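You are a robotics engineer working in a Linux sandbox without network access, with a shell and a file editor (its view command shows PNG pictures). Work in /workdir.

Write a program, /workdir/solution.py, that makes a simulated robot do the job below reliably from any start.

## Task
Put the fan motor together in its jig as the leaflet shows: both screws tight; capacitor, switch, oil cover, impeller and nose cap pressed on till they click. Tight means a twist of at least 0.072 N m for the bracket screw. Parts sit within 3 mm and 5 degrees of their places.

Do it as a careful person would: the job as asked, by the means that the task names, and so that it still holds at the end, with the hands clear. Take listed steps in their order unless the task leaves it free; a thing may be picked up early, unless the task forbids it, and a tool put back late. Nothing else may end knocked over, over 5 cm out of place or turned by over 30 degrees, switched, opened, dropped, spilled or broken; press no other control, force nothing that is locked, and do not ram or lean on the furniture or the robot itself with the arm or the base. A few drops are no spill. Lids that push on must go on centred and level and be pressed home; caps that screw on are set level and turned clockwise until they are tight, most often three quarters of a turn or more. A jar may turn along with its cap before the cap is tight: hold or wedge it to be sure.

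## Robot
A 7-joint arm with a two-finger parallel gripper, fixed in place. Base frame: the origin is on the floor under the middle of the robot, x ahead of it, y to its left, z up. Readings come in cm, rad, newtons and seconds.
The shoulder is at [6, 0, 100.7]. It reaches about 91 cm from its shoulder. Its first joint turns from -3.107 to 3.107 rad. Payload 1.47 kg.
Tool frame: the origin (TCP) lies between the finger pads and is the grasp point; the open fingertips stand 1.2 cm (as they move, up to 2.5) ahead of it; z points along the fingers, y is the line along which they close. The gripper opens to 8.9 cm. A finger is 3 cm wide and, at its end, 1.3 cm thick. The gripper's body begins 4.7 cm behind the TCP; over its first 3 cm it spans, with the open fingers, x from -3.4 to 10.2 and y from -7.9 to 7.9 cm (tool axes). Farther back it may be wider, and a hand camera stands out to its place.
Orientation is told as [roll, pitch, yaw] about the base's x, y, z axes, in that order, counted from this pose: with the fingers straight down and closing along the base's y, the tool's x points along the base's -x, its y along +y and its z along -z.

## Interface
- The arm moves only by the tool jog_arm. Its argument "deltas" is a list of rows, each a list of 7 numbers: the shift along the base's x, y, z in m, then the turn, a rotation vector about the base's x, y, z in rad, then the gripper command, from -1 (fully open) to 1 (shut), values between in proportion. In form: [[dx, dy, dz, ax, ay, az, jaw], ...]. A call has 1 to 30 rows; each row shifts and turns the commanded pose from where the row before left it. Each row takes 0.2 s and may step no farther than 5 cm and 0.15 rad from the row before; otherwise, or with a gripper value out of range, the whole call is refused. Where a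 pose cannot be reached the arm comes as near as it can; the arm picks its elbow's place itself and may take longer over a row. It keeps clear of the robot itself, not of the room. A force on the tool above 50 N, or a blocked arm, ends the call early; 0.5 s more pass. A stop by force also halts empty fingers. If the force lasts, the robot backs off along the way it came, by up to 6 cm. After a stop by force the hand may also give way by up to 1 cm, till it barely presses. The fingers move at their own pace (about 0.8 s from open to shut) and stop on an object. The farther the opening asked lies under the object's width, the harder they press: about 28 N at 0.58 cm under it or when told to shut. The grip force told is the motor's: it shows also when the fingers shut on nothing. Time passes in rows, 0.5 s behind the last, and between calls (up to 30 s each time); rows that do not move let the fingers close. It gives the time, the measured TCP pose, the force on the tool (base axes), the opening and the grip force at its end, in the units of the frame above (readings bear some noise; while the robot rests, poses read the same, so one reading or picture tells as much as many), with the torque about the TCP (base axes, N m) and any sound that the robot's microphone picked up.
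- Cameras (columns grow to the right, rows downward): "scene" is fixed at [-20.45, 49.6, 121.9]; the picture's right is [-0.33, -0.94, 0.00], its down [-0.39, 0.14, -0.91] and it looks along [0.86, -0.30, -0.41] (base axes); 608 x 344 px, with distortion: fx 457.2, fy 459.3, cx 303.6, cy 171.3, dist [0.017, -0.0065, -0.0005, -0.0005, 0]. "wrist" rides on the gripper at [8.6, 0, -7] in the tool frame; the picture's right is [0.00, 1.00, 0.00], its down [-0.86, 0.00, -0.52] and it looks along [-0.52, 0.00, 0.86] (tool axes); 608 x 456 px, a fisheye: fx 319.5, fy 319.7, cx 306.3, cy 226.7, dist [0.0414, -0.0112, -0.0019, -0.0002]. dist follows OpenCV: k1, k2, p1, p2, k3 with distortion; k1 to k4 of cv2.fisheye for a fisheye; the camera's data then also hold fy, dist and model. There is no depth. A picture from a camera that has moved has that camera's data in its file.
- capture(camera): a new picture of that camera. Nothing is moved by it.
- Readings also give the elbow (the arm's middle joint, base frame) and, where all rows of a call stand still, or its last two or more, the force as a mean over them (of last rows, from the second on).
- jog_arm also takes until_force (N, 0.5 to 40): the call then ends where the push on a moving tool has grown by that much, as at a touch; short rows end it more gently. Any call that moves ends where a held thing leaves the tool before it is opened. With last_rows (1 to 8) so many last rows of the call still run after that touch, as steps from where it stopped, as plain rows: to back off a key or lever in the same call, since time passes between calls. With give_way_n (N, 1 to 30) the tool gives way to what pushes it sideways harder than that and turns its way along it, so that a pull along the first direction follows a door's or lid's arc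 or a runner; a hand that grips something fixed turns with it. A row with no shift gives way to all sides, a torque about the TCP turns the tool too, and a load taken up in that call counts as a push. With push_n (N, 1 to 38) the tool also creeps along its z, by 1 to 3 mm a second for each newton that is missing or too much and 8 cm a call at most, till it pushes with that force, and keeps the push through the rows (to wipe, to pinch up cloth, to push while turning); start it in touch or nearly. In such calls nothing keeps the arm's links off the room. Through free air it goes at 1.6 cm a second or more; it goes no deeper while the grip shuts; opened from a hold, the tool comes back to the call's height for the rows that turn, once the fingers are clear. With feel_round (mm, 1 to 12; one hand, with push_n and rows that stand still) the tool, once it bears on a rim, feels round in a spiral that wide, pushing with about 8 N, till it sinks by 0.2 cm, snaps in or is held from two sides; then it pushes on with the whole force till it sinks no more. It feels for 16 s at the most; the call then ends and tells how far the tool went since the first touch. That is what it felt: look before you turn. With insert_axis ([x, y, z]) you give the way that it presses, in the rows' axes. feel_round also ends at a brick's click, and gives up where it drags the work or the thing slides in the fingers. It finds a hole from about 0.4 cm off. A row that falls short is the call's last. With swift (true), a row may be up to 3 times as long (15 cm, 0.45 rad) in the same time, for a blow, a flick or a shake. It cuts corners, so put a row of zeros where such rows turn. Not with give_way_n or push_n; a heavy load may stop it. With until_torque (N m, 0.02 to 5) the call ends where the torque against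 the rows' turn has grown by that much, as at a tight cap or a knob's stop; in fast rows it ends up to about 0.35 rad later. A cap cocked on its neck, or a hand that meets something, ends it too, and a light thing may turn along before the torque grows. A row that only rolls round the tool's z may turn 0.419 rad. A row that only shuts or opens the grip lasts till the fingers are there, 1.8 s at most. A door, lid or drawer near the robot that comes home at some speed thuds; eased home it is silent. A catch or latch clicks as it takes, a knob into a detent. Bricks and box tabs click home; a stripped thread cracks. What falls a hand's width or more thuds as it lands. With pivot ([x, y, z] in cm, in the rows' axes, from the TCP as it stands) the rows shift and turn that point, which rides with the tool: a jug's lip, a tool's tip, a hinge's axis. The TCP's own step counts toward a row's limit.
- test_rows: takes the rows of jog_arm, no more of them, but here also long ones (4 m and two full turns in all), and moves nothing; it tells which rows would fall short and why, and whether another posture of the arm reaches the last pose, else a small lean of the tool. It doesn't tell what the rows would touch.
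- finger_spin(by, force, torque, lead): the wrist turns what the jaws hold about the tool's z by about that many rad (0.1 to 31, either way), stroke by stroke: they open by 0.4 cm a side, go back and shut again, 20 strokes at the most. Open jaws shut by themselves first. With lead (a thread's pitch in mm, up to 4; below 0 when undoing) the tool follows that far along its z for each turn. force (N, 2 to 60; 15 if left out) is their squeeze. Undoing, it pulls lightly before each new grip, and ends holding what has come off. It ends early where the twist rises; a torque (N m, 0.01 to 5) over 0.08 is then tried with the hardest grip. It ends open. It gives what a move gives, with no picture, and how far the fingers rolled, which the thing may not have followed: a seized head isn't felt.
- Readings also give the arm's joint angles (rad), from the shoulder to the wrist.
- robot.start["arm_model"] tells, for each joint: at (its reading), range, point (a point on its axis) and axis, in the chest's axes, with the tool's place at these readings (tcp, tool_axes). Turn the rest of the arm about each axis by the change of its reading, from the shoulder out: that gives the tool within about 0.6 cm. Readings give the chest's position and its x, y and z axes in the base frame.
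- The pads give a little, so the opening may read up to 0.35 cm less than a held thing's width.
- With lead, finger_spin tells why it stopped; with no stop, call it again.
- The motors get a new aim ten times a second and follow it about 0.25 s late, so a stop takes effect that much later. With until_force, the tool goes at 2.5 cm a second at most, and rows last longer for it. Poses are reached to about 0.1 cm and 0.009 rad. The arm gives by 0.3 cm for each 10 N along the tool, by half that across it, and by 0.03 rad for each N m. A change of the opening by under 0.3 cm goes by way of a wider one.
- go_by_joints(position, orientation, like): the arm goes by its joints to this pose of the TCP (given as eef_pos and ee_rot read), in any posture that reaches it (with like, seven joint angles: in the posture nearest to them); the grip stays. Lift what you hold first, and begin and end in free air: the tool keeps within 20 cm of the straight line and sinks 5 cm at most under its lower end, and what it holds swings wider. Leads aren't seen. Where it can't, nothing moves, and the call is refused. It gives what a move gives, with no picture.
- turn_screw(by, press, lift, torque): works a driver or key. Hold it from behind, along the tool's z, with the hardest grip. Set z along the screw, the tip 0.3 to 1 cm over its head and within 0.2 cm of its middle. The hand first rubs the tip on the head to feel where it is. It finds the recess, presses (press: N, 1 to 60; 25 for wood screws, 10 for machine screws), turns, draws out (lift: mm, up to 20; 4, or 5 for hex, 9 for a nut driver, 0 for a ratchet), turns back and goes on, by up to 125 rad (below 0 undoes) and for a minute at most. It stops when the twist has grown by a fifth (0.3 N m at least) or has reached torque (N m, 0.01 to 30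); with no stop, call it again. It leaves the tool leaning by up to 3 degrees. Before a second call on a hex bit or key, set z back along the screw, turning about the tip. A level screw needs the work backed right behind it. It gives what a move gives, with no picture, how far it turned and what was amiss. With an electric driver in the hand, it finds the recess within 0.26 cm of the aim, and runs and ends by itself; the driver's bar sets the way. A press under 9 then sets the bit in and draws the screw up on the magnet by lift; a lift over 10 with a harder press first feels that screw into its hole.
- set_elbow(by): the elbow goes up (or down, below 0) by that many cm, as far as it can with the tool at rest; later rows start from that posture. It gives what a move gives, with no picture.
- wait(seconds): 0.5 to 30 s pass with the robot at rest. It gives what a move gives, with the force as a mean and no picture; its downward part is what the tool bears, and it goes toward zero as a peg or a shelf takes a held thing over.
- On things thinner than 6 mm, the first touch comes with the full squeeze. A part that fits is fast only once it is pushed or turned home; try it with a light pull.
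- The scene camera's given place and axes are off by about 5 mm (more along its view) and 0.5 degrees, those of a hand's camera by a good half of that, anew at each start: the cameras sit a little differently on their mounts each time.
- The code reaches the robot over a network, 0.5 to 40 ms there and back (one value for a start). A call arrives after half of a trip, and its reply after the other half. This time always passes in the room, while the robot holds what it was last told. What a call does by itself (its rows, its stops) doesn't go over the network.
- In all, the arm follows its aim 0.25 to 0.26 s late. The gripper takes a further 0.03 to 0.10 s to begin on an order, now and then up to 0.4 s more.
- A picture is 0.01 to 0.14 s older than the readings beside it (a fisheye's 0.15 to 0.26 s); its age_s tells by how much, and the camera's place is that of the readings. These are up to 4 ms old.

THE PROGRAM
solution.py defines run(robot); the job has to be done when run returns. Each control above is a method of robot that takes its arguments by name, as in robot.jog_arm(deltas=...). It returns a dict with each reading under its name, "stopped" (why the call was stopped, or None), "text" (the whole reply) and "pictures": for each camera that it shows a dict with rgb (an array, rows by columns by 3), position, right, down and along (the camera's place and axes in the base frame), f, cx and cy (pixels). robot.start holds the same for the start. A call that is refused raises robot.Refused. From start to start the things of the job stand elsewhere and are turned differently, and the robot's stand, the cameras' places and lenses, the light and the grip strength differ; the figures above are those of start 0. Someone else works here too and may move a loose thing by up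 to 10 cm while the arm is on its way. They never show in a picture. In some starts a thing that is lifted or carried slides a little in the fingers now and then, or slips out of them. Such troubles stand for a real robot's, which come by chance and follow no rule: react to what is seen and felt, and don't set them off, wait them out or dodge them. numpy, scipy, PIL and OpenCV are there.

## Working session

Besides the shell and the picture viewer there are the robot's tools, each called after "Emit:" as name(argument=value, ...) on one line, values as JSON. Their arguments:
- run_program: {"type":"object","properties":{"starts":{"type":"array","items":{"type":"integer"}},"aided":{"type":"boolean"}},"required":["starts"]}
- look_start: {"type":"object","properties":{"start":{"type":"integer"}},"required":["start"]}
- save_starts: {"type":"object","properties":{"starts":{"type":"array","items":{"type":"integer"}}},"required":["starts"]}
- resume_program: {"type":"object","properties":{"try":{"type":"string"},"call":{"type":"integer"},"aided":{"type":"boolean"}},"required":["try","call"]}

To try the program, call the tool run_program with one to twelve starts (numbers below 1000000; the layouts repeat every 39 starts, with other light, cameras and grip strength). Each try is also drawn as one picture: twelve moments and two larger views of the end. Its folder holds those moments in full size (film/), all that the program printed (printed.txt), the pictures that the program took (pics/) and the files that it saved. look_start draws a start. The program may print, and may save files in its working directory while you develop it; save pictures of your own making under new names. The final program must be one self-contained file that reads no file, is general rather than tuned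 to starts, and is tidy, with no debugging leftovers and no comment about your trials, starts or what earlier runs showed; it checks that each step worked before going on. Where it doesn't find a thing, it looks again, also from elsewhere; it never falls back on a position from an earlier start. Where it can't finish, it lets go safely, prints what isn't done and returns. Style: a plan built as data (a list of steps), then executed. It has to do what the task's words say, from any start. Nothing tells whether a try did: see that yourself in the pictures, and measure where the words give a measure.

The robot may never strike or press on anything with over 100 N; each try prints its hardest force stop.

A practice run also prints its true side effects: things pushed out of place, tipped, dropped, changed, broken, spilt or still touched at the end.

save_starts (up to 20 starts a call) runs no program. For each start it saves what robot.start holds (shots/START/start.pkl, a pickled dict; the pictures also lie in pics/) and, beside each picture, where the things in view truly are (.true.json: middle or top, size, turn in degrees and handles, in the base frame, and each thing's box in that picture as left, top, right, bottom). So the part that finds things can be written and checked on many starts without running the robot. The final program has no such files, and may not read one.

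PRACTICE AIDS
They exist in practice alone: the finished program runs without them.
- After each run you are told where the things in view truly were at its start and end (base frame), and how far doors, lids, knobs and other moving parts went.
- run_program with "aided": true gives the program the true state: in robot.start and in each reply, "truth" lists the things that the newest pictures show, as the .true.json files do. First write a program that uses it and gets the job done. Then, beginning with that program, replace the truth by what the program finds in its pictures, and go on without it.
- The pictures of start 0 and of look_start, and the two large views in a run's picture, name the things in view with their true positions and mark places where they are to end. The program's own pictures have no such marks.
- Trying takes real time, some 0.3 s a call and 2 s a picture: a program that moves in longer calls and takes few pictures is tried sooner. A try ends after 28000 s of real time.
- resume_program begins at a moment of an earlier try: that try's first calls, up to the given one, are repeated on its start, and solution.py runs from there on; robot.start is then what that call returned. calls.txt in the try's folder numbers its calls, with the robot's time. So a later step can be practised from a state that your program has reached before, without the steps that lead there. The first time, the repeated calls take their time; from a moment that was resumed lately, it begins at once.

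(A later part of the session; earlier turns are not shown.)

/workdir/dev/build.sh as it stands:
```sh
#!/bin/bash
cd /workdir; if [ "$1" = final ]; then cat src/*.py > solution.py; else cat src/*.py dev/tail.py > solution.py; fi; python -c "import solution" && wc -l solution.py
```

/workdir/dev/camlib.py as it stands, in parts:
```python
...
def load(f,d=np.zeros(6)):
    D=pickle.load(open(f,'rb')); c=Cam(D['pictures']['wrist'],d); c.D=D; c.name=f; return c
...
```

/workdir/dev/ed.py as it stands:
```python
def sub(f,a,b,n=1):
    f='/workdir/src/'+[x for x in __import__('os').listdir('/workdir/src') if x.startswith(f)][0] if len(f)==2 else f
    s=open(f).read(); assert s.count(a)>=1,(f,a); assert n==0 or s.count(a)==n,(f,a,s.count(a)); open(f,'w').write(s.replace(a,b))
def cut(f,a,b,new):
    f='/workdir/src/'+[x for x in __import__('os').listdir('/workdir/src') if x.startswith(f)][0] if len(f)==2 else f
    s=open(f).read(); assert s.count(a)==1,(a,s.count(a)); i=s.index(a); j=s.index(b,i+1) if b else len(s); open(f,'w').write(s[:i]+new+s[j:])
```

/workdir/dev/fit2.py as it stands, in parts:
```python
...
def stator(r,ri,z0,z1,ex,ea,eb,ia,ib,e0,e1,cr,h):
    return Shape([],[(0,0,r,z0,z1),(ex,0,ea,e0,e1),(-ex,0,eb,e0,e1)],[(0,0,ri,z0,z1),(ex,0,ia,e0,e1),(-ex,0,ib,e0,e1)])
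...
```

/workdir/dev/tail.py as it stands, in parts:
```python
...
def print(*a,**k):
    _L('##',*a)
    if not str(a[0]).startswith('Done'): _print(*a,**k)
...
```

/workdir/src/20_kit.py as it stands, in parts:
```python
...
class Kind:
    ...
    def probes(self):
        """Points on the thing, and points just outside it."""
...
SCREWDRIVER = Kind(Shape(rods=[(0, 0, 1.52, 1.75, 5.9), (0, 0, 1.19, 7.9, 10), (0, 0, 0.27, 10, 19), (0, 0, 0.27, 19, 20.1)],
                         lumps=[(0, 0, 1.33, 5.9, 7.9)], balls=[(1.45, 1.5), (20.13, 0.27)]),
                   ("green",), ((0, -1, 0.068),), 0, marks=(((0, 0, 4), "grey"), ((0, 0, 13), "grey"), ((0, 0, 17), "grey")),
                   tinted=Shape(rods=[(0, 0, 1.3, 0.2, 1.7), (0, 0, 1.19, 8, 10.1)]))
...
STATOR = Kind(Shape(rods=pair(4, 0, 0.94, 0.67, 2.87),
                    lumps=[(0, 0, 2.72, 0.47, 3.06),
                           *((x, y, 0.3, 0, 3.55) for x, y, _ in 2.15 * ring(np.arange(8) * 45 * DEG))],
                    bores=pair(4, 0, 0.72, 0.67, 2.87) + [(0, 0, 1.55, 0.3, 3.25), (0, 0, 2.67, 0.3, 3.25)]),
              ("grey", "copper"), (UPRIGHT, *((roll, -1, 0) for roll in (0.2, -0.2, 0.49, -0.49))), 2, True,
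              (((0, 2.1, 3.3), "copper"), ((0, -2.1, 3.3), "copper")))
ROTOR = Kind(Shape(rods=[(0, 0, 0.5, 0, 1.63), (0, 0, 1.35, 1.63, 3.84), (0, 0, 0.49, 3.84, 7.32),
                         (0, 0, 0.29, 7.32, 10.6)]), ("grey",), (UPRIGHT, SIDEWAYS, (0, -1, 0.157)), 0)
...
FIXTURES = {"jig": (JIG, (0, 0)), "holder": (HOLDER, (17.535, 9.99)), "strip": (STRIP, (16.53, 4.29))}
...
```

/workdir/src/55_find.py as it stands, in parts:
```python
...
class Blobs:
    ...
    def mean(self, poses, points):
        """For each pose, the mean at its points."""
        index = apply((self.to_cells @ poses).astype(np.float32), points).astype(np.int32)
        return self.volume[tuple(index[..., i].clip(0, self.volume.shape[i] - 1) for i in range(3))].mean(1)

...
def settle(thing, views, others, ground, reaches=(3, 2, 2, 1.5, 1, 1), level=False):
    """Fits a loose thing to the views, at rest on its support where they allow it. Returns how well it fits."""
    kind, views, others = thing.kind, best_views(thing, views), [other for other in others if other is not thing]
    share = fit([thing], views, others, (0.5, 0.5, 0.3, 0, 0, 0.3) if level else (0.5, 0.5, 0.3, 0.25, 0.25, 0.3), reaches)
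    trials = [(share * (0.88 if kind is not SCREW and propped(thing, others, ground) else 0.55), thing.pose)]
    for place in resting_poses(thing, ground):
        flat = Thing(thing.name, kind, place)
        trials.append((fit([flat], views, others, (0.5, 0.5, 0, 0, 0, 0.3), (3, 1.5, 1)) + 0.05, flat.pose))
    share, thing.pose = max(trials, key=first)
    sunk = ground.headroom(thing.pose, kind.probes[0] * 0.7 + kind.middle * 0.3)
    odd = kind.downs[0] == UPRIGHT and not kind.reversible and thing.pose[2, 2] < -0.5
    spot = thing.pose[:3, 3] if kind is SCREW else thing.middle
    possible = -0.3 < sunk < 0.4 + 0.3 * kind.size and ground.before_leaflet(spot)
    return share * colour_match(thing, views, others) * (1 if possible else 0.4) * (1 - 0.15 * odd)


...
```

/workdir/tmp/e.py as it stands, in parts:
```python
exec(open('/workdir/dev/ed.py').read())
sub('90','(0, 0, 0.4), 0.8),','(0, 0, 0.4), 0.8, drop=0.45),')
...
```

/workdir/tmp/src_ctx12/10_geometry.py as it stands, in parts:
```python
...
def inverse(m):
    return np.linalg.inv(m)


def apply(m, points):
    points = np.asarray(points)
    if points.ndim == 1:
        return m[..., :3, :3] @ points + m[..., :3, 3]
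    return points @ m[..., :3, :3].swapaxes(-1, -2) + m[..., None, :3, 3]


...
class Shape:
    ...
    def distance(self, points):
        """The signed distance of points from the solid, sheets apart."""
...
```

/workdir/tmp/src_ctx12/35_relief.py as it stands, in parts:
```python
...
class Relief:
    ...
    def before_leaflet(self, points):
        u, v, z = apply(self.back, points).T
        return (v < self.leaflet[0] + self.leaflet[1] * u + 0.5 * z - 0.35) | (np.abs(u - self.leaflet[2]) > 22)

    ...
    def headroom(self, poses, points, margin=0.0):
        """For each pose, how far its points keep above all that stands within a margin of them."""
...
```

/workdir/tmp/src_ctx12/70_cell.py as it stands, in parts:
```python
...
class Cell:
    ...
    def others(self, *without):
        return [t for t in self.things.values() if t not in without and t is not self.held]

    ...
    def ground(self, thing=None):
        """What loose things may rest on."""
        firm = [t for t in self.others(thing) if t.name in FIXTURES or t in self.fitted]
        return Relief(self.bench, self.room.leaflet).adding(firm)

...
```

View /workdir/runs/054_start66/film.png

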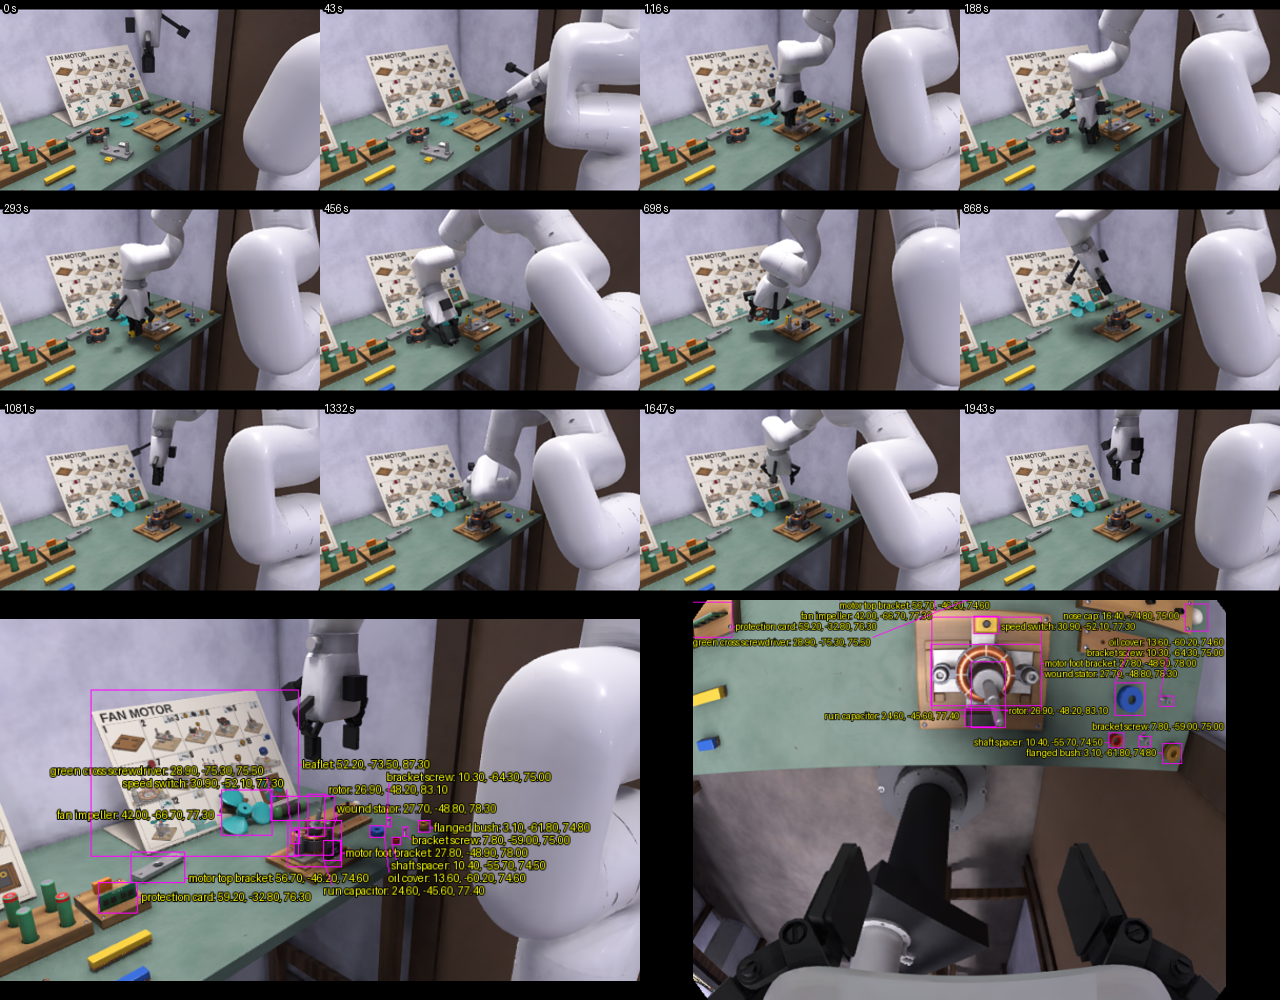

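```bash
cd /workdir && cat > dev/moved.py <<'E'
import sys,glob,pickle,numpy as np
for run in sys.argv[2:]:
    last=None
    for f in sorted(glob.glob(f'/workdir/runs/{run}/v*.pkl')):
        d=pickle.load(open(f,'rb'))
        for t in d['truth']:
            if t['name']==sys.argv[1]:
                c=np.array(t['centre'])
                if last is None or np.abs(c-last).max()>.15: print(run,f[-8:-4],d['calls'],c,t['tilt'],t['yaw'],'held',d['held'],'(prev seen',prev if last is not None else '',')')
                last=c; prev=d['calls']
E
python dev/moved.py 'fan impeller' 054_start61 054_start66 054_start68; grep -nE "DROP|SHOVE|pick|Trouble" runs/054_start66/log.txt | cut -c1-170 | head -32
```

```text
054_start61 v001 2 [50.4 43.1 75.1] 0 -44.0 held None (prev seen  )
054_start61 v079 396 [54.9 43.4 75.1] 180 -11.0 held None (prev seen 387 )
054_start61 v089 442 [56.6 43.8 75.5] 167 2.0 held stator (prev seen 418 )
054_start66 v001 2 [ 40.5 -59.2  75.1] 0 -135.0 held None (prev seen  )
054_start66 v086 416 [ 39.9 -60.   75.1] 0 -142.0 held None (prev seen 406 )
054_start66 v093 455 [ 42.  -66.7  77.3] 37 -163.0 held None (prev seen 440 )
054_start68 v001 2 [56.2 36.2 75.1] 0 -45.0 held None (prev seen  )
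054_start68 v091 471 [58.3 36.5 75.2] 2 -40.0 held None (prev seen 461 )
5:  [47] pick foot bracket cost 0.8 w 1.18 tilts [0, 0] gaps 0.6 0.0 0.6 to [ 0.  -0.   1.2] q7 [-1.9 -0.3]
14:  [86] pick switch cost 0.6 w 2.00 tilts [0, 0] gaps 0.6 0.0 0.6 to [-11.29  -0.4    0.75] q7 [-0.9  1.4]
17:  [102] DROP switch f 0.84 [-9.    0.09  9.74]
19:  [104] ## Trouble in fitting the switch: dev drop.
21:  [113] pick switch cost 0.6 w 2.00 tilts [-7, -8] gaps 0.6 0.0 0.6 to [-11.29  -0.4    0.75] q7 [-0.5  1.2]
26:  [141] pick switch cost 2.4 w 2.00 tilts [68, -23] gaps 0.6 0.0 0.6 to [0.01 4.69 1.8 ] q7 [ 2.6 -0.3]
28:  [147] ## Trouble in fitting the switch: the switch has moved.
31:  [173] pick switch cost 1.3 w 2.00 tilts [0, 0] gaps 0.35 0.0 0.6 to [-11.29  -0.4    0.75] q7 [-1.6 -1.7]
36:  [201] pick switch cost 3.0 w 2.00 tilts [67, -23] gaps 0.6 0.0 0.6 to [0.01 4.69 1.8 ] q7 [ 2.6 -0.3]
50:  [253] pick capacitor cost 0.6 w 3.36 tilts [8, 8] gaps 0.6 0.0 0.6 to [-13.    -2.28   0.71] q7 [-0.2 -0.2]
55:  [282] pick capacitor cost 1.6 w 3.36 tilts [-30, 60] gaps 0.6 0.0 0.6 to [-0.08 -4.38  1.8 ] q7 [-0.1 -0.1]
70:  [335] pick plain bush cost 0.7 w 1.74 tilts [0, 0] gaps 0.6 0.0 0.6 to [-0.05  0.11  2.05] q7 [0.  1.2]
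73:  [350] DROP plain bush f 0.71 [-3.26 -2.07  9.07]
74:  [352] ## Trouble in fitting the plain bush: dev drop.
76:  [361] pick plain bush cost 1.2 w 1.74 tilts [8, 8] gaps 0.6 0.0 0.6 to [-0.05  0.11  2.05] q7 [0.6 1.4]
79:  [375] DROP plain bush f 1.00 [-0.1   0.12  8.27]
80:  [377] ## Trouble in fitting the plain bush: dev drop.
85:  [392] pick stator cost 0.6 w 5.58 tilts [0, 0] gaps 0.6 0.0 0.6 to [-0.08  0.11  3.75] q7 [1.5 1.2]
88:  [408] DROP stator f 0.72 [-4.79  3.94  9.96]
89:  [410] ## Trouble in fitting the stator: dev drop.
91:  [425] pick stator cost 3.6 w 5.58 tilts [-29, 68] gaps 0.6 0.0 0.6 to [-0.08  0.11  3.75] q7 [2.5 0. ]
99:  [445] DROP stator f 0.80 [-3.8   2.64 11.48]
100:  [447] ## Trouble in fitting the stator: dev drop.
103:  [473] pick stator cost 0.7 w 5.58 tilts [0, 0] gaps 0.6 0.0 0.6 to [-0.08  0.11  3.75] q7 [0.3 0.9]
112:  [521] pick rotor cost 0.7 w 0.98 tilts [0, 0] gaps 0.6 0.0 0.6 to [-0.03  0.07  1.65] q7 [-0.1 -0.1]
115:  [535] DROP rotor f 1.00 [ 0.11  0.03 14.95]
116:  [537] ## Trouble in fitting the rotor: dev drop.
118:  [560] ## Trouble in fitting the rotor: the rotor is not in its place.
128:  [693] SHOVE rotor tilt 98.9 truth-est [-2.   25.16  7.99] tilt 6
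129:  [693] ## Trouble in fitting the rotor: there is no way to take the rotor.
133:  [738] SHOVE rotor tilt 98.9 truth-est [-2.55 25.95  7.99] tilt 6
134:  [738] ## Trouble in fitting the rotor: there is no way to take the rotor.
```

```bash
cd /workdir && grep -nE "DROP|SHOVE|pick|Trouble" runs/054_start61/log.txt | cut -c1-170 | head -24;  grep -nE "DROP|SHOVE|pick|Trouble|lower" runs/054_start68/log.txt | cut -c1-250 | head -44; cat dev/vv.py
```

```text
5:  [44] pick foot bracket cost 0.8 w 1.18 tilts [0, 0] gaps 0.6 0.0 0.6 to [-0.  -0.   1.2] q7 [-0.9 -0.2]
14:  [101] pick switch cost 0.8 w 2.00 tilts [-21, 8] gaps 0.6 0.0 0.6 to [-0.01  4.57  1.8 ] q7 [-0.  -0.2]
17:  [117] DROP switch f 0.88 [0.85 5.15 6.89]
18:  [119] ## Trouble in fitting the switch: dev drop.
21:  [144] SHOVE switch tilt 90.0 truth-est [ 0.01  0.05 -0.05] tilt 90
23:  [158] pick switch cost 2.8 w 2.00 tilts [-7, -8] gaps 0.2 0.0 0.6 to [-11.52  -4.54   0.75] q7 [-0.2  1. ]
28:  [187] pick switch cost 2.1 w 2.00 tilts [60, -30] gaps 0.6 0.0 0.6 to [-0.01  4.57  1.8 ] q7 [ 2.7 -0.1]
45:  [237] pick capacitor cost 0.9 w 3.36 tilts [8, 7] gaps 0.6 0.0 0.6 to [-11.12  -5.4    0.71] q7 [-0.4  2. ]
50:  [266] pick capacitor cost 2.8 w 3.36 tilts [67, -23] gaps 0.6 0.0 0.35 to [ 0.01 -4.42  1.8 ] q7 [ 2.6 -0.1]
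67:  [316] pick plain bush cost 0.7 w 1.74 tilts [0, 0] gaps 0.6 0.0 0.6 to [0.07 0.11 2.05] q7 [-0.   1.4]
70:  [331] DROP plain bush f 0.55 [8.82 0.79 8.36]
71:  [333] ## Trouble in fitting the plain bush: dev drop.
73:  [342] pick plain bush cost 1.2 w 1.74 tilts [-22, -23] gaps 0.6 0.0 0.6 to [0.07 0.11 2.05] q7 [0.8 0.9]
76:  [357] DROP plain bush f 0.94 [ 0.57  0.16 10.59]
77:  [359] ## Trouble in fitting the plain bush: dev drop.
82:  [374] pick stator cost 0.6 w 5.58 tilts [0, 0] gaps 0.6 0.0 0.6 to [0.05 0.1  3.75] q7 [-1.4  1.4]
85:  [388] DROP stator f 0.77 [-3.19  3.51 10.18]
86:  [390] ## Trouble in fitting the stator: dev drop.
90:  [405] pick stator cost 0.7 w 5.58 tilts [-8, -8] gaps 0.6 0.0 0.6 to [0.05 0.1  3.75] q7 [-0.4  1.2]
93:  [420] DROP stator f 0.33 [-6.59  5.69  8.58]
94:  [422] ## Trouble in fitting the stator: dev drop.
96:  [431] pick stator cost 0.7 w 5.58 tilts [0, 0] gaps 0.6 0.0 0.6 to [0.05 0.1  3.75] q7 [-0.2  1.2]
105:  [478] pick rotor cost 1.9 w 0.98 tilts [38, -52] gaps 0.6 0.0 0.6 to [0.09 0.08 1.65] q7 [ 2.5 -0.6]
108:  [492] DROP rotor f 0.73 [-5.21  2.34 10.29]
5:  [44] pick foot bracket cost 0.8 w 1.18 tilts [0, 0] gaps 0.6 0.0 0.6 to [-0.  -0.   1.2] q7 [-2.3 -0.1]
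9:  [70] lower 2 touches [-0.09  0.01  0.53] F[ 0  0 -2] | [ 0.05 -0.03  0.01] F[0 0 0] -> 0.01
14:  [85] pick switch cost 0.8 w 2.00 tilts [-15, -15] gaps 0.6 0.0 0.6 to [-12.14   1.08   0.75] q7 [-2.3  0.4]
16:  [90] ## Trouble in fitting the switch: the switch has moved.
18:  [100] pick switch cost 1.0 w 2.00 tilts [-8, -8] gaps 0.6 0.0 0.6 to [-12.14   1.08   0.75] q7 [-2.3  0.5]
21:  [115] DROP switch f 0.26 [14.61 16.85  5.67]
22:  [117] ## Trouble in fitting the switch: dev drop.
24:  [127] pick switch cost 1.7 w 2.00 tilts [0, 0] gaps 0.2 0.0 0.6 to [-12.14   1.08   0.75] q7 [-2.2  0.6]
29:  [156] pick switch cost 1.6 w 2.00 tilts [60, -30] gaps 0.6 0.0 0.6 to [0.07 4.62 1.8 ] q7 [ 0.2 -0.1]
37:  [181] lower 3 touches [-0.01 -0.01  0.52] F[-1  0  0] | [ 0.01 -0.03  0.27] F[-1  0  0] | [ 0.03 -0.03 -0.01] F[0 0 1] -> -0.01
44:  [207] pick capacitor cost 3.1 w 3.36 tilts [-15, 60] gaps 0.2 0.0 0.6 to [ 0.05 -4.39  1.8 ] q7 [-1.8 -0.3]
52:  [234] lower 3 touches [-0.07 -0.02  0.1 ] F[-1  0  1] | [-0.08 -0.01  0.1 ] F[1 0 1] | [-0.01  0.    0.07] F[0 0 3] -> 0.07
53:  [234] ## Trouble in fitting the capacitor: the capacitor does not go in.
58:  [253] pick capacitor cost 0.5 w 3.36 tilts [0, 0] gaps 0.6 0.0 0.6 to [-11.37   0.54   0.71] q7 [0.  1.1]
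63:  [279] pick capacitor cost 2.1 w 3.36 tilts [-38, 52] gaps 0.6 0.0 0.6 to [ 0.05 -4.39  1.8 ] q7 [-0.8 -0.2]
72:  [305] lower 3 touches [-0.01 -0.03  0.53] F[0 0 0] | [-0.04 -0.07  0.27] F[ 1 -1  2] | [-0.04 -0.01 -0.03] F[-2 -1  3] -> -0.03
79:  [331] pick plain bush cost 0.7 w 1.74 tilts [0, 0] gaps 0.6 0.0 0.6 to [0.05 0.08 2.05] q7 [0.1 1.3]
82:  [347] DROP plain bush f 0.69 [ 2.39 -3.13  8.89]
83:  [349] ## Trouble in fitting the plain bush: dev drop.
85:  [358] SHOVE plain bush tilt 0.0 truth-est [0.01 0.09 0.2 ] tilt 17
86:  [365] ## Trouble in fitting the plain bush: a spot cannot be looked at.
88:  [375] SHOVE plain bush tilt 0.0 truth-est [-0.18  0.13  0.2 ] tilt 19
90:  [390] pick plain bush cost 2.5 w 1.74 tilts [11, 8] gaps 0.2 0.0 0.6 to [0.05 0.08 2.05] q7 [0.4 1.6]
93:  [405] DROP plain bush f 1.00 [0.01 0.03 8.28]
94:  [407] ## Trouble in fitting the plain bush: dev drop.
99:  [422] pick stator cost 0.6 w 5.58 tilts [0, 0] gaps 0.6 0.0 0.6 to [-0.02 -0.01  3.75] q7 [-1.4  1.4]
102:  [437] DROP stator f 0.25 [-10.35   8.01   6.97]
103:  [439] ## Trouble in fitting the stator: dev drop.
105:  [449] pick stator cost 0.7 w 5.58 tilts [-8, -8] gaps 0.6 0.0 0.6 to [-0.02 -0.01  3.75] q7 [-0.4  1.2]
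108:  [463] DROP stator f 0.63 [-3.35  2.68 11.39]
109:  [465] ## Trouble in fitting the stator: dev drop.
111:  [474] pick stator cost 0.7 w 5.58 tilts [0, 0] gaps 0.6 0.0 0.6 to [-0.02 -0.01  3.75] q7 [0.6 1.1]
115:  [494] lower 0 touches  -> 0.09
120:  [509] pick rotor cost 0.7 w 0.98 tilts [0, 0] gaps 0.6 0.0 0.6 to [-0.1   0.04  1.65] q7 [-0.1  0. ]
123:  [524] DROP rotor f 1.00 [-0.01  0.13 12.97]
124:  [526] ## Trouble in fitting the rotor: dev drop.
exec(open('/workdir/dev/lib.py').read())
KINDS={**LOOSE,**{n:k for n,(k,_) in FIXTURES.items()}}
def rundir(r):
    return r if os.path.isdir(r) else sorted(glob.glob(f'/workdir/runs/{r}*'))[-1]
def state(r,tag='stock'):
    r=rundir(r)
    for f in [f'{r}/state_{tag}.pkl']+sorted(glob.glob(f'{r}/state_*.pkl')):
        if os.path.exists(f): return pickle.load(open(f,'rb'))
def vload(r,n,S=None,paint=True):
    r=rundir(r); S=S or state(r); D=pickle.load(open(f'{r}/v%03d.pkl'%n,'rb')); p=dict(D['picture']); p['rgb']=cv2.imdecode(p['rgb'],1)
    v=View(p,D['tool'],D['opening'],S['mount'])
    if paint: v.paint(S['bench'],S['green'],S['leaflet'])
    D['T']={k:Thing(k,KINDS[k],P) for k,P in D['things'].items()}
    if D['held']: D['T'][D['held']].pose=D['tool']@D['hold']
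    return v,D
def crop(v,centre,r,size=400,things=(),others=(),raw=True):
    c=v.project(np.asarray(centre,float)); r=int(r*320/norm(centre-v.eye)); k=size/(2*r)
    M=np.array([[k,0,size/2-k*c[0]],[0,k,size/2-k*c[1]]]); im=cv2.warpAffine(v.rgb,M,(size,size),flags=cv2.INTER_CUBIC); r0=im.copy()
    for t,col in zip(things,[(255,0,255),(0,255,255),(255,255,0),(0,255,0)]*4):
        P=visible_edges(t,v,[o for o in others if o.name!=t.name])[0]
        if len(P):
            for p in v.project(apply(t.pose,P))@M[:,:2].T+M[:,2]: cv2.circle(im,tuple(p.round().astype(int).tolist()),1,col,-1)
    return [r0,im] if raw else [im]
if __name__=='__main__':
    # vv.py run n:name[:radius] ...
    ims=[]; size=int(os.environ.get('SZ',320))
    for a in sys.argv[2:]:
        n,*rest=a.split(':'); v,D=vload(sys.argv[1],int(n),paint=False)
        if not rest: ims.append(cv2.resize(v.rgb,(size,size*3//4),interpolation=cv2.INTER_AREA)); continue
        th=[t for k,t in D['T'].items() if k.startswith(rest[0])][0]
        ims+=crop(v,th.middle,float(rest[1]) if len(rest)>1 else 1.5*th.kind.size,size,[th],D['T'].values(),raw=not os.environ.get('NORAW'))
    grid(ims,int(os.environ.get('COLS',4)))
```

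```bash
cd /workdir && sed -n '13,18p;43,58p;84,89p' runs/054_start68/log.txt | sed 's/truth-est/te/; s/  */ /g' | cut -c1-200; sed -n '24,31p' runs/054_start66/log.txt | sed 's/truth-est/te/; s/  */ /g' | cut -c1-200; sed -n '226,240p' runs/054_start68/calls.txt | cut -c1-220
```

```text
 [85] examine switch v23 True 0.44 [29.84 12.44 0.75] tilt 90.0 te [-0.03 0.03 -0.05] tilt 90
 [85] pick switch cost 0.8 w 2.00 tilts [-15, -15] gaps 0.6 0.0 0.6 to [-12.14 1.08 0.75] q7 [-2.3 0.4]
 [90] GONE switch v24
 [90] ## Trouble in fitting the switch: the switch has moved.
 [100] examine switch v26 True 0.45 [26.13 16.98 0.75] tilt 90.0 te [-0.02 -0.01 -0.05] tilt 90
 [100] pick switch cost 1.0 w 2.00 tilts [-8, -8] gaps 0.6 0.0 0.6 to [-12.14 1.08 0.75] q7 [-2.3 0.5]
 [207] examine capacitor v45 True 0.34 [23.93 4.25 0.91] tilt 75.0 te [-0.47 0.39 0.16] tilt 101
 [207] pick capacitor cost 3.1 w 3.36 tilts [-15, 60] gaps 0.2 0.0 0.6 to [ 0.05 -4.39 1.8 ] q7 [-1.8 -0.3]
 [217] gripped v47 look 0.66 fit 0.59 n 61 tilt 75.0 te [-0.38 0.38 0.15] tilt 101
 [220] hold v48 w 3.43 True steady 0.71 slid 0.71 swung 0.60 moved [-0. -0. 0.] [ 0. -0. 0.] tilt 75.0 te [-0.46 0.44 0.09] tilt 101
 [220] REFUSED go_by_joints it found no way there; nothing moved [ 0.26 0.56 -0.03 1.8 -0.35 0.69 -1.85] [64.99 10.49 80.4 ] {'position': array([40.27, 19.01, 87.09]), 'orientation': array([ 0. , 0.79
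 [221] REFUSED go_by_joints it found no way there; nothing moved [ 0.19 0.25 -0.04 2.37 -0.62 0.04 -0.81] [57.97 11.75 83.06] {'position': array([40.27, 19.01, 87.09]), 'orientation': array([ 0. , 0.7
 [226] hold v49 w 3.43 True steady 0.49 slid 0.52 swung 0.58 moved [ 0. 0. -0.] [ 0. -0. -0.] tilt 0.2 te [-0.02 0.04 0.57] tilt 176
 [233] push 9 0.30 -> sank 0.02
 [234] push 20 0.50 -> sank 0.05
 [234] lower 3 touches [-0.07 -0.02 0.1 ] F[-1 0 1] | [-0.08 -0.01 0.1 ] F[1 0 1] | [-0.01 0. 0.07] F[0 0 3] -> 0.07
 [234] ## Trouble in fitting the capacitor: the capacitor does not go in.
 [235] SETASIDE capacitor
 [236] REFUSED go_by_joints it found no way there; nothing moved [ 0.01 -0.27 -0.08 2.94 -1.17 -0.78 0.5 ] [40.35 18.83 96.81] {'position': array([56.18, 18.35, 89.99]), 'orientation': array([ 0.33, 0
 [242] hold v50 w 3.43 True steady 0.65 slid 0.65 swung 0.65 moved [0. 0. 0.] [ 0. -0. -0.] tilt 90.0 te [ 0.44 0.37 -0.05] tilt 86
 [253] examine capacitor v52 True 0.42 [-13.03 -0.32 0.71] tilt 90.0 te [-0.04 0.04 -0.01] tilt 90
 [253] pick capacitor cost 0.5 w 3.36 tilts [0, 0] gaps 0.6 0.0 0.6 to [-11.37 0.54 0.71] q7 [0. 1.1]
 [358] examine plain bush v71 True 0.39 [ 2.6 -3.26 2. ] tilt 0.0 te [0.01 0.09 0.2 ] tilt 17
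 [358] SHOVE plain bush tilt 0.0 te [0.01 0.09 0.2 ] tilt 17
 [365] ## Trouble in fitting the plain bush: a spot cannot be looked at.
 [375] examine plain bush v73 True 0.40 [ 2.48 -3.01 2. ] tilt 0.0 te [-0.18 0.13 0.2 ] tilt 19
 [375] SHOVE plain bush tilt 0.0 te [-0.18 0.13 0.2 ] tilt 19
 [390] examine plain bush v75 True 0.33 [ 2.31 -2.95 2.12] tilt 10.7 te [-0.11 -0.03 0.08] tilt 19
 [130] hold v32 w 2.00 True steady 0.58 slid 0.59 swung 0.61 moved [0. 0. 0.] [ 0. -0. 0.] tilt 90.0 te [-0.03 -0.01 -0.04] tilt 90
 [141] examine switch v34 True 0.50 [-12.93 -0.42 0.75] tilt 90.0 te [ 0.06 0.02 -0.05] tilt 90
 [141] pick switch cost 2.4 w 2.00 tilts [68, -23] gaps 0.6 0.0 0.6 to [0.01 4.69 1.8 ] q7 [ 2.6 -0.3]
 [147] GONE switch v35
 [147] ## Trouble in fitting the switch: the switch has moved.
 [158] examine switch v37 False 0.01 [-12.93 -0.42 0.75] tilt 90.0 te [ 7.56 -1.18 -0.05] tilt 90
 [173] examine switch v42 True 0.40 [-17.42 5.78 0.75] tilt 90.0 te [-0. 0.03 -0.05] tilt 90
 [173] pick switch cost 1.3 w 2.00 tilts [0, 0] gaps 0.35 0.0 0.6 to [-11.29 -0.4 0.75] q7 [-1.6 -1.7]
226 370.3 s capture
227 372.2 s jog_arm
228 372.9 s jog_arm
229 373.6 s jog_arm
230 374.4 s jog_arm
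231 377.7 s jog_arm
232 378.6 s jog_arm
233 380.6 s jog_arm
234 384.5 s jog_arm
235 386.0 s wait
236 388.9 s jog_arm
237 390.3 s go_by_joints
238 391.7 s go_by_joints
239 393.9 s go_by_joints
240 398.0 s jog_arm
```

```bash
cd /workdir && SZ=300 python dev/vv.py 054_start66 111:rotor:8 112:rotor:8 113:rotor:8 114:rotor:8 116:rotor:8 117:rotor:8
```

```text
(no output)
```

View /workdir/tmp/a.png

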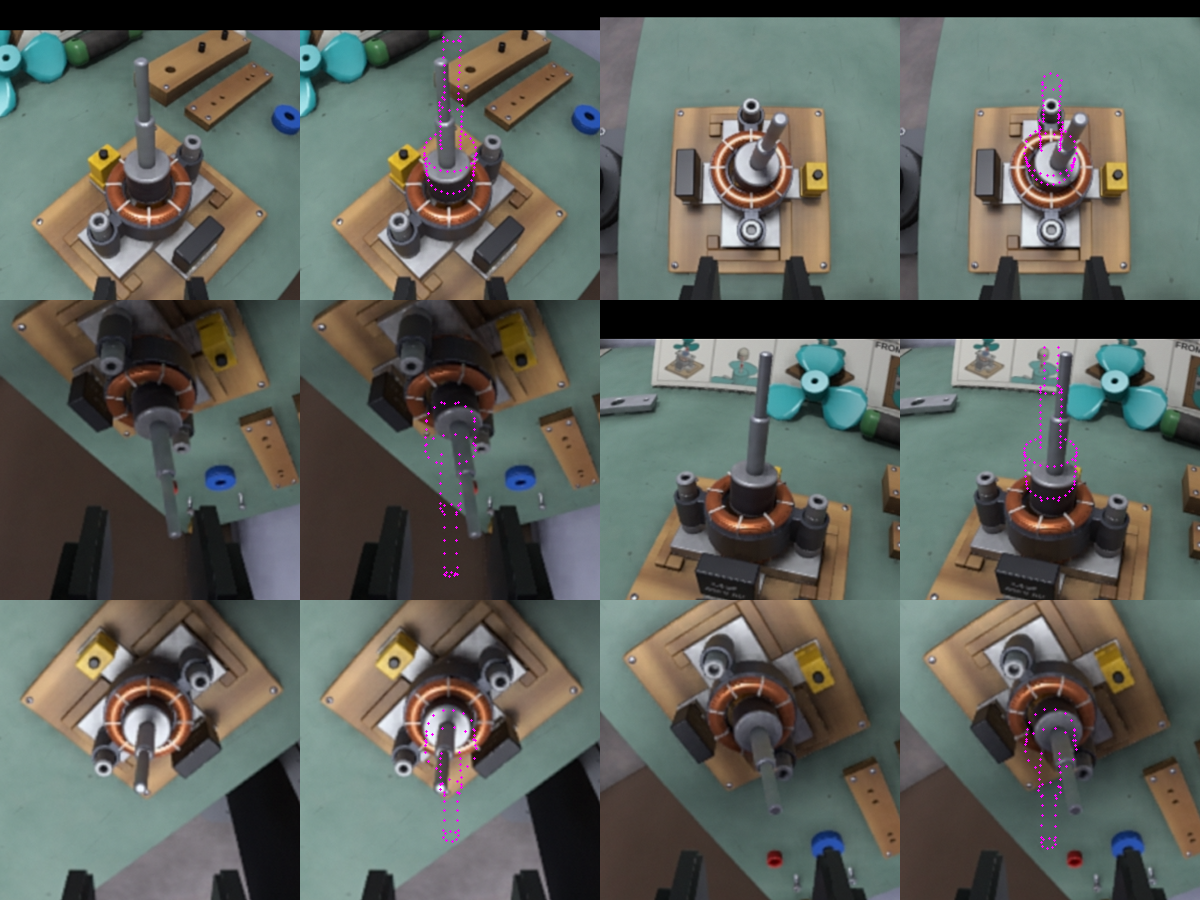

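```bash
cd /workdir && cat dev/redet.py; cat dev/regress.py | head -40
```

```text
# redet.py run:name:v1,v2[:radius]  -> re-run the close look on saved views
exec(open('/workdir/dev/lib.py').read())
use('vv'); use('fake')
TN={'foot bracket':'motor foot bracket','stator':'wound stator','spacer':'shaft spacer','top bracket':'motor top bracket','first screw':'bracket screw','second screw':'bracket screw','impeller':'fan impeller','capacitor':'run capacitor','switch':'speed switch','screwdriver':'green cross screwdriver'}
def err(th,truth):
    sk=th.kind.shape.skin(.1); c=apply(th.pose,(sk.min(0)+sk.max(0))/2); T=[t for t in truth if t['name']==TN.get(th.name,th.name)]
    own='tilt %.1f'%(np.arccos(th.pose[2,2].clip(-1,1))/DEG)
    if not T: return own
    t=min(T,key=lambda t:norm(t['centre']-c)); return own+' te %s tilt %s'%((np.array(t['centre'])-c).round(2),t['tilt'])
def redet(run,name,ns,top=3,stock=False):
    A,c,r,S=cellat(run,ns[-1]); c.green=S['green']; VD=[vload(run,n,S) for n in ns]; views=[v for v,_ in VD]; truth=[t for _,D in VD for t in D['truth']]
    T=[t for t in truth if t['name']==TN.get(name,name)]; old=c.things.get(name)
    spot=min(T,key=lambda t:norm(views[-1].project(np.array(t['centre']))-(304,170)))['centre']
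    F=find(name,LOOSE[name],views,c.others(old),c.ground(old),WHOLE_BENCH if stock else c.area_round(np.array(spot),LOOSE[name].size+2.5),c.chance)
    print(run,name,ns,' | '.join('%.2f %s'%(s,err(t,truth)) for s,t in F[:top])); return F,views,c
if __name__=='__main__':
    a=sys.argv[1].split(':'); ns=[int(x) for x in a[2].split(',')] if '-' not in a[2] else list(range(int(a[2].split('-')[0]),int(a[2].split('-')[1])+1)); redet(a[0],a[1].replace('_',' '),ns,stock=len(ns)>6)
exec(open('/workdir/dev/lib.py').read())
use('redet')
import re
run=sys.argv[1]; seen={}; out=[]
for l in open(rundir(run)+'/log.txt'):
    m=re.search(r'examine (.*) v(\d+) (True|False) ([\d.]+)',l)
    if not m: continue
    name,n=m[1],int(m[2]); seen[name]=seen.get(name,0)+1
    if seen[name]>4: continue
    A,c,r,S=cellat(run,n); VD=[vload(run,k,S) for k in (n-1,n)]; views=[v for v,_ in VD]; truth=[t for _,D in VD for t in D['truth']]
    spot=apply(c.bench,np.array(re.search(r'[\d.]+ \[(.*?)\]',l[l.index('examine'):])[1].split(),float)); old=c.things.get(name); t0=time.time()
    F=find(name,LOOSE[name],views,c.others(old),c.ground(old),c.area_round(spot,LOOSE[name].size+2.5),c.chance)
    s,t=F[0]; e=err(t,truth); mm=re.search(r'tilt ([\d.]+) te \[(.*)\] tilt (\d+)',e)
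    good=mm and norm(np.array(mm[2].split(),float))<.22 and abs(float(mm[1])-int(mm[3]))<3.5
    out.append('%s%.2f'%(name[:3],s) if good else '\n   BAD %s v%d %.2f(was %s) %s\n   '%(name,n,s,m[4],e))
print(run,' '.join(out).replace('0.','.'))
```

```bash
cd /workdir && python dev/redet.py 054_start66:rotor:115,116 && python dev/redet.py 054_start66:rotor:116,117,118 && python - <<'E'
exec(open('dev/ed.py').read())
sub('70','''        """What loose things may rest on."""
        firm = [t for t in self.others(thing) if t.name in FIXTURES or t in self.fitted]
''','''        """What a loose thing may rest on. The rotor may stand within the stator."""
        hollow = STATOR if thing and thing.kind is ROTOR else None
        firm = [t for t in self.others(thing) if t.name in FIXTURES or (t in self.fitted and t.kind is not hollow)]
''')
sub('55','''    sunk = ground.headroom(thing.pose, kind.probes[0] * 0.7 + kind.middle * 0.3)
''','''    core = kind.probes[0] * 0.7 + kind.middle * 0.3
    sunk = ground.headroom(thing.pose, core)
    clash = any((other.kind.shape.distance(apply(inverse(other.pose) @ thing.pose, core)) < -0.2).mean() > 0.15
                for other in others if other.kind is SCREWDRIVER)
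''')
sub('55','''and ground.before_leaflet(spot)
''','''and ground.before_leaflet(spot) and not clash
''')
E
python dev/redet.py 054_start66:rotor:115,116 && python dev/redet.py 054_start66:rotor:116,117,118; python dev/redet.py 054_start66:rotor:111,112;  python dev/redet.py 054_start66:rotor:113,114
```

```text
054_start66 rotor [115, 116] 0.18 tilt 6.2 te [0.04 0.02 0.04] tilt 6 | 0.13 tilt 7.6 te [-0.01  1.22 -1.96] tilt 6 | 0.08 tilt 15.6 te [ 0.29  0.6  -1.54] tilt 6
054_start66 rotor [116, 117, 118] 0.18 tilt 31.4 te [ 0.1   0.86 -0.17] tilt 6 | 0.17 tilt 6.0 te [ 0.01 -0.    0.02] tilt 6 | 0.13 tilt 6.7 te [ 0.03  0.62 -1.68] tilt 6
054_start66 rotor [115, 116] 0.46 tilt 6.0 te [0.03 0.02 0.03] tilt 6 | 0.13 tilt 16.1 te [-0.02 -0.51  0.08] tilt 6 | 0.13 tilt 119.0 te [1.83 1.43 1.61] tilt 6
054_start66 rotor [116, 117, 118] 0.42 tilt 5.7 te [0.02 0.02 0.05] tilt 6 | 0.10 tilt 17.7 te [0.52 1.89 2.03] tilt 6 | 0.10 tilt 0.0 te [0.52 1.35 1.39] tilt 6
054_start66 rotor [111, 112] 0.47 tilt 5.9 te [0.03 0.04 0.07] tilt 6 | 0.16 tilt 98.9 te [-0.04  8.97  6.79] tilt 6 | 0.13 tilt 0.0 te [-0.07  1.79  1.39] tilt 6
054_start66 rotor [113, 114] 0.51 tilt 6.0 te [ 0.03 -0.    0.03] tilt 6 | 0.21 tilt 25.4 te [-0.24  0.22 -0.25] tilt 6 | 0.16 tilt 19.6 te [ 0.88 -0.54 -0.01] tilt 6
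```

```bash
cd /workdir && rm -f tmp/stress.txt && python dev/regress.py 054_start60 | cut -c1-400; dev/build.sh final && md5sum solution.py && cp solution.py tmp/final_v1.py
```

```text
054_start60 foo.47 swi.54 swi.34 cap.52 pla.65 sta.29 sta.35 sta.28 rot.45
2427 solution.py
2f45600690044784b4f753d95a38637b  solution.py
```

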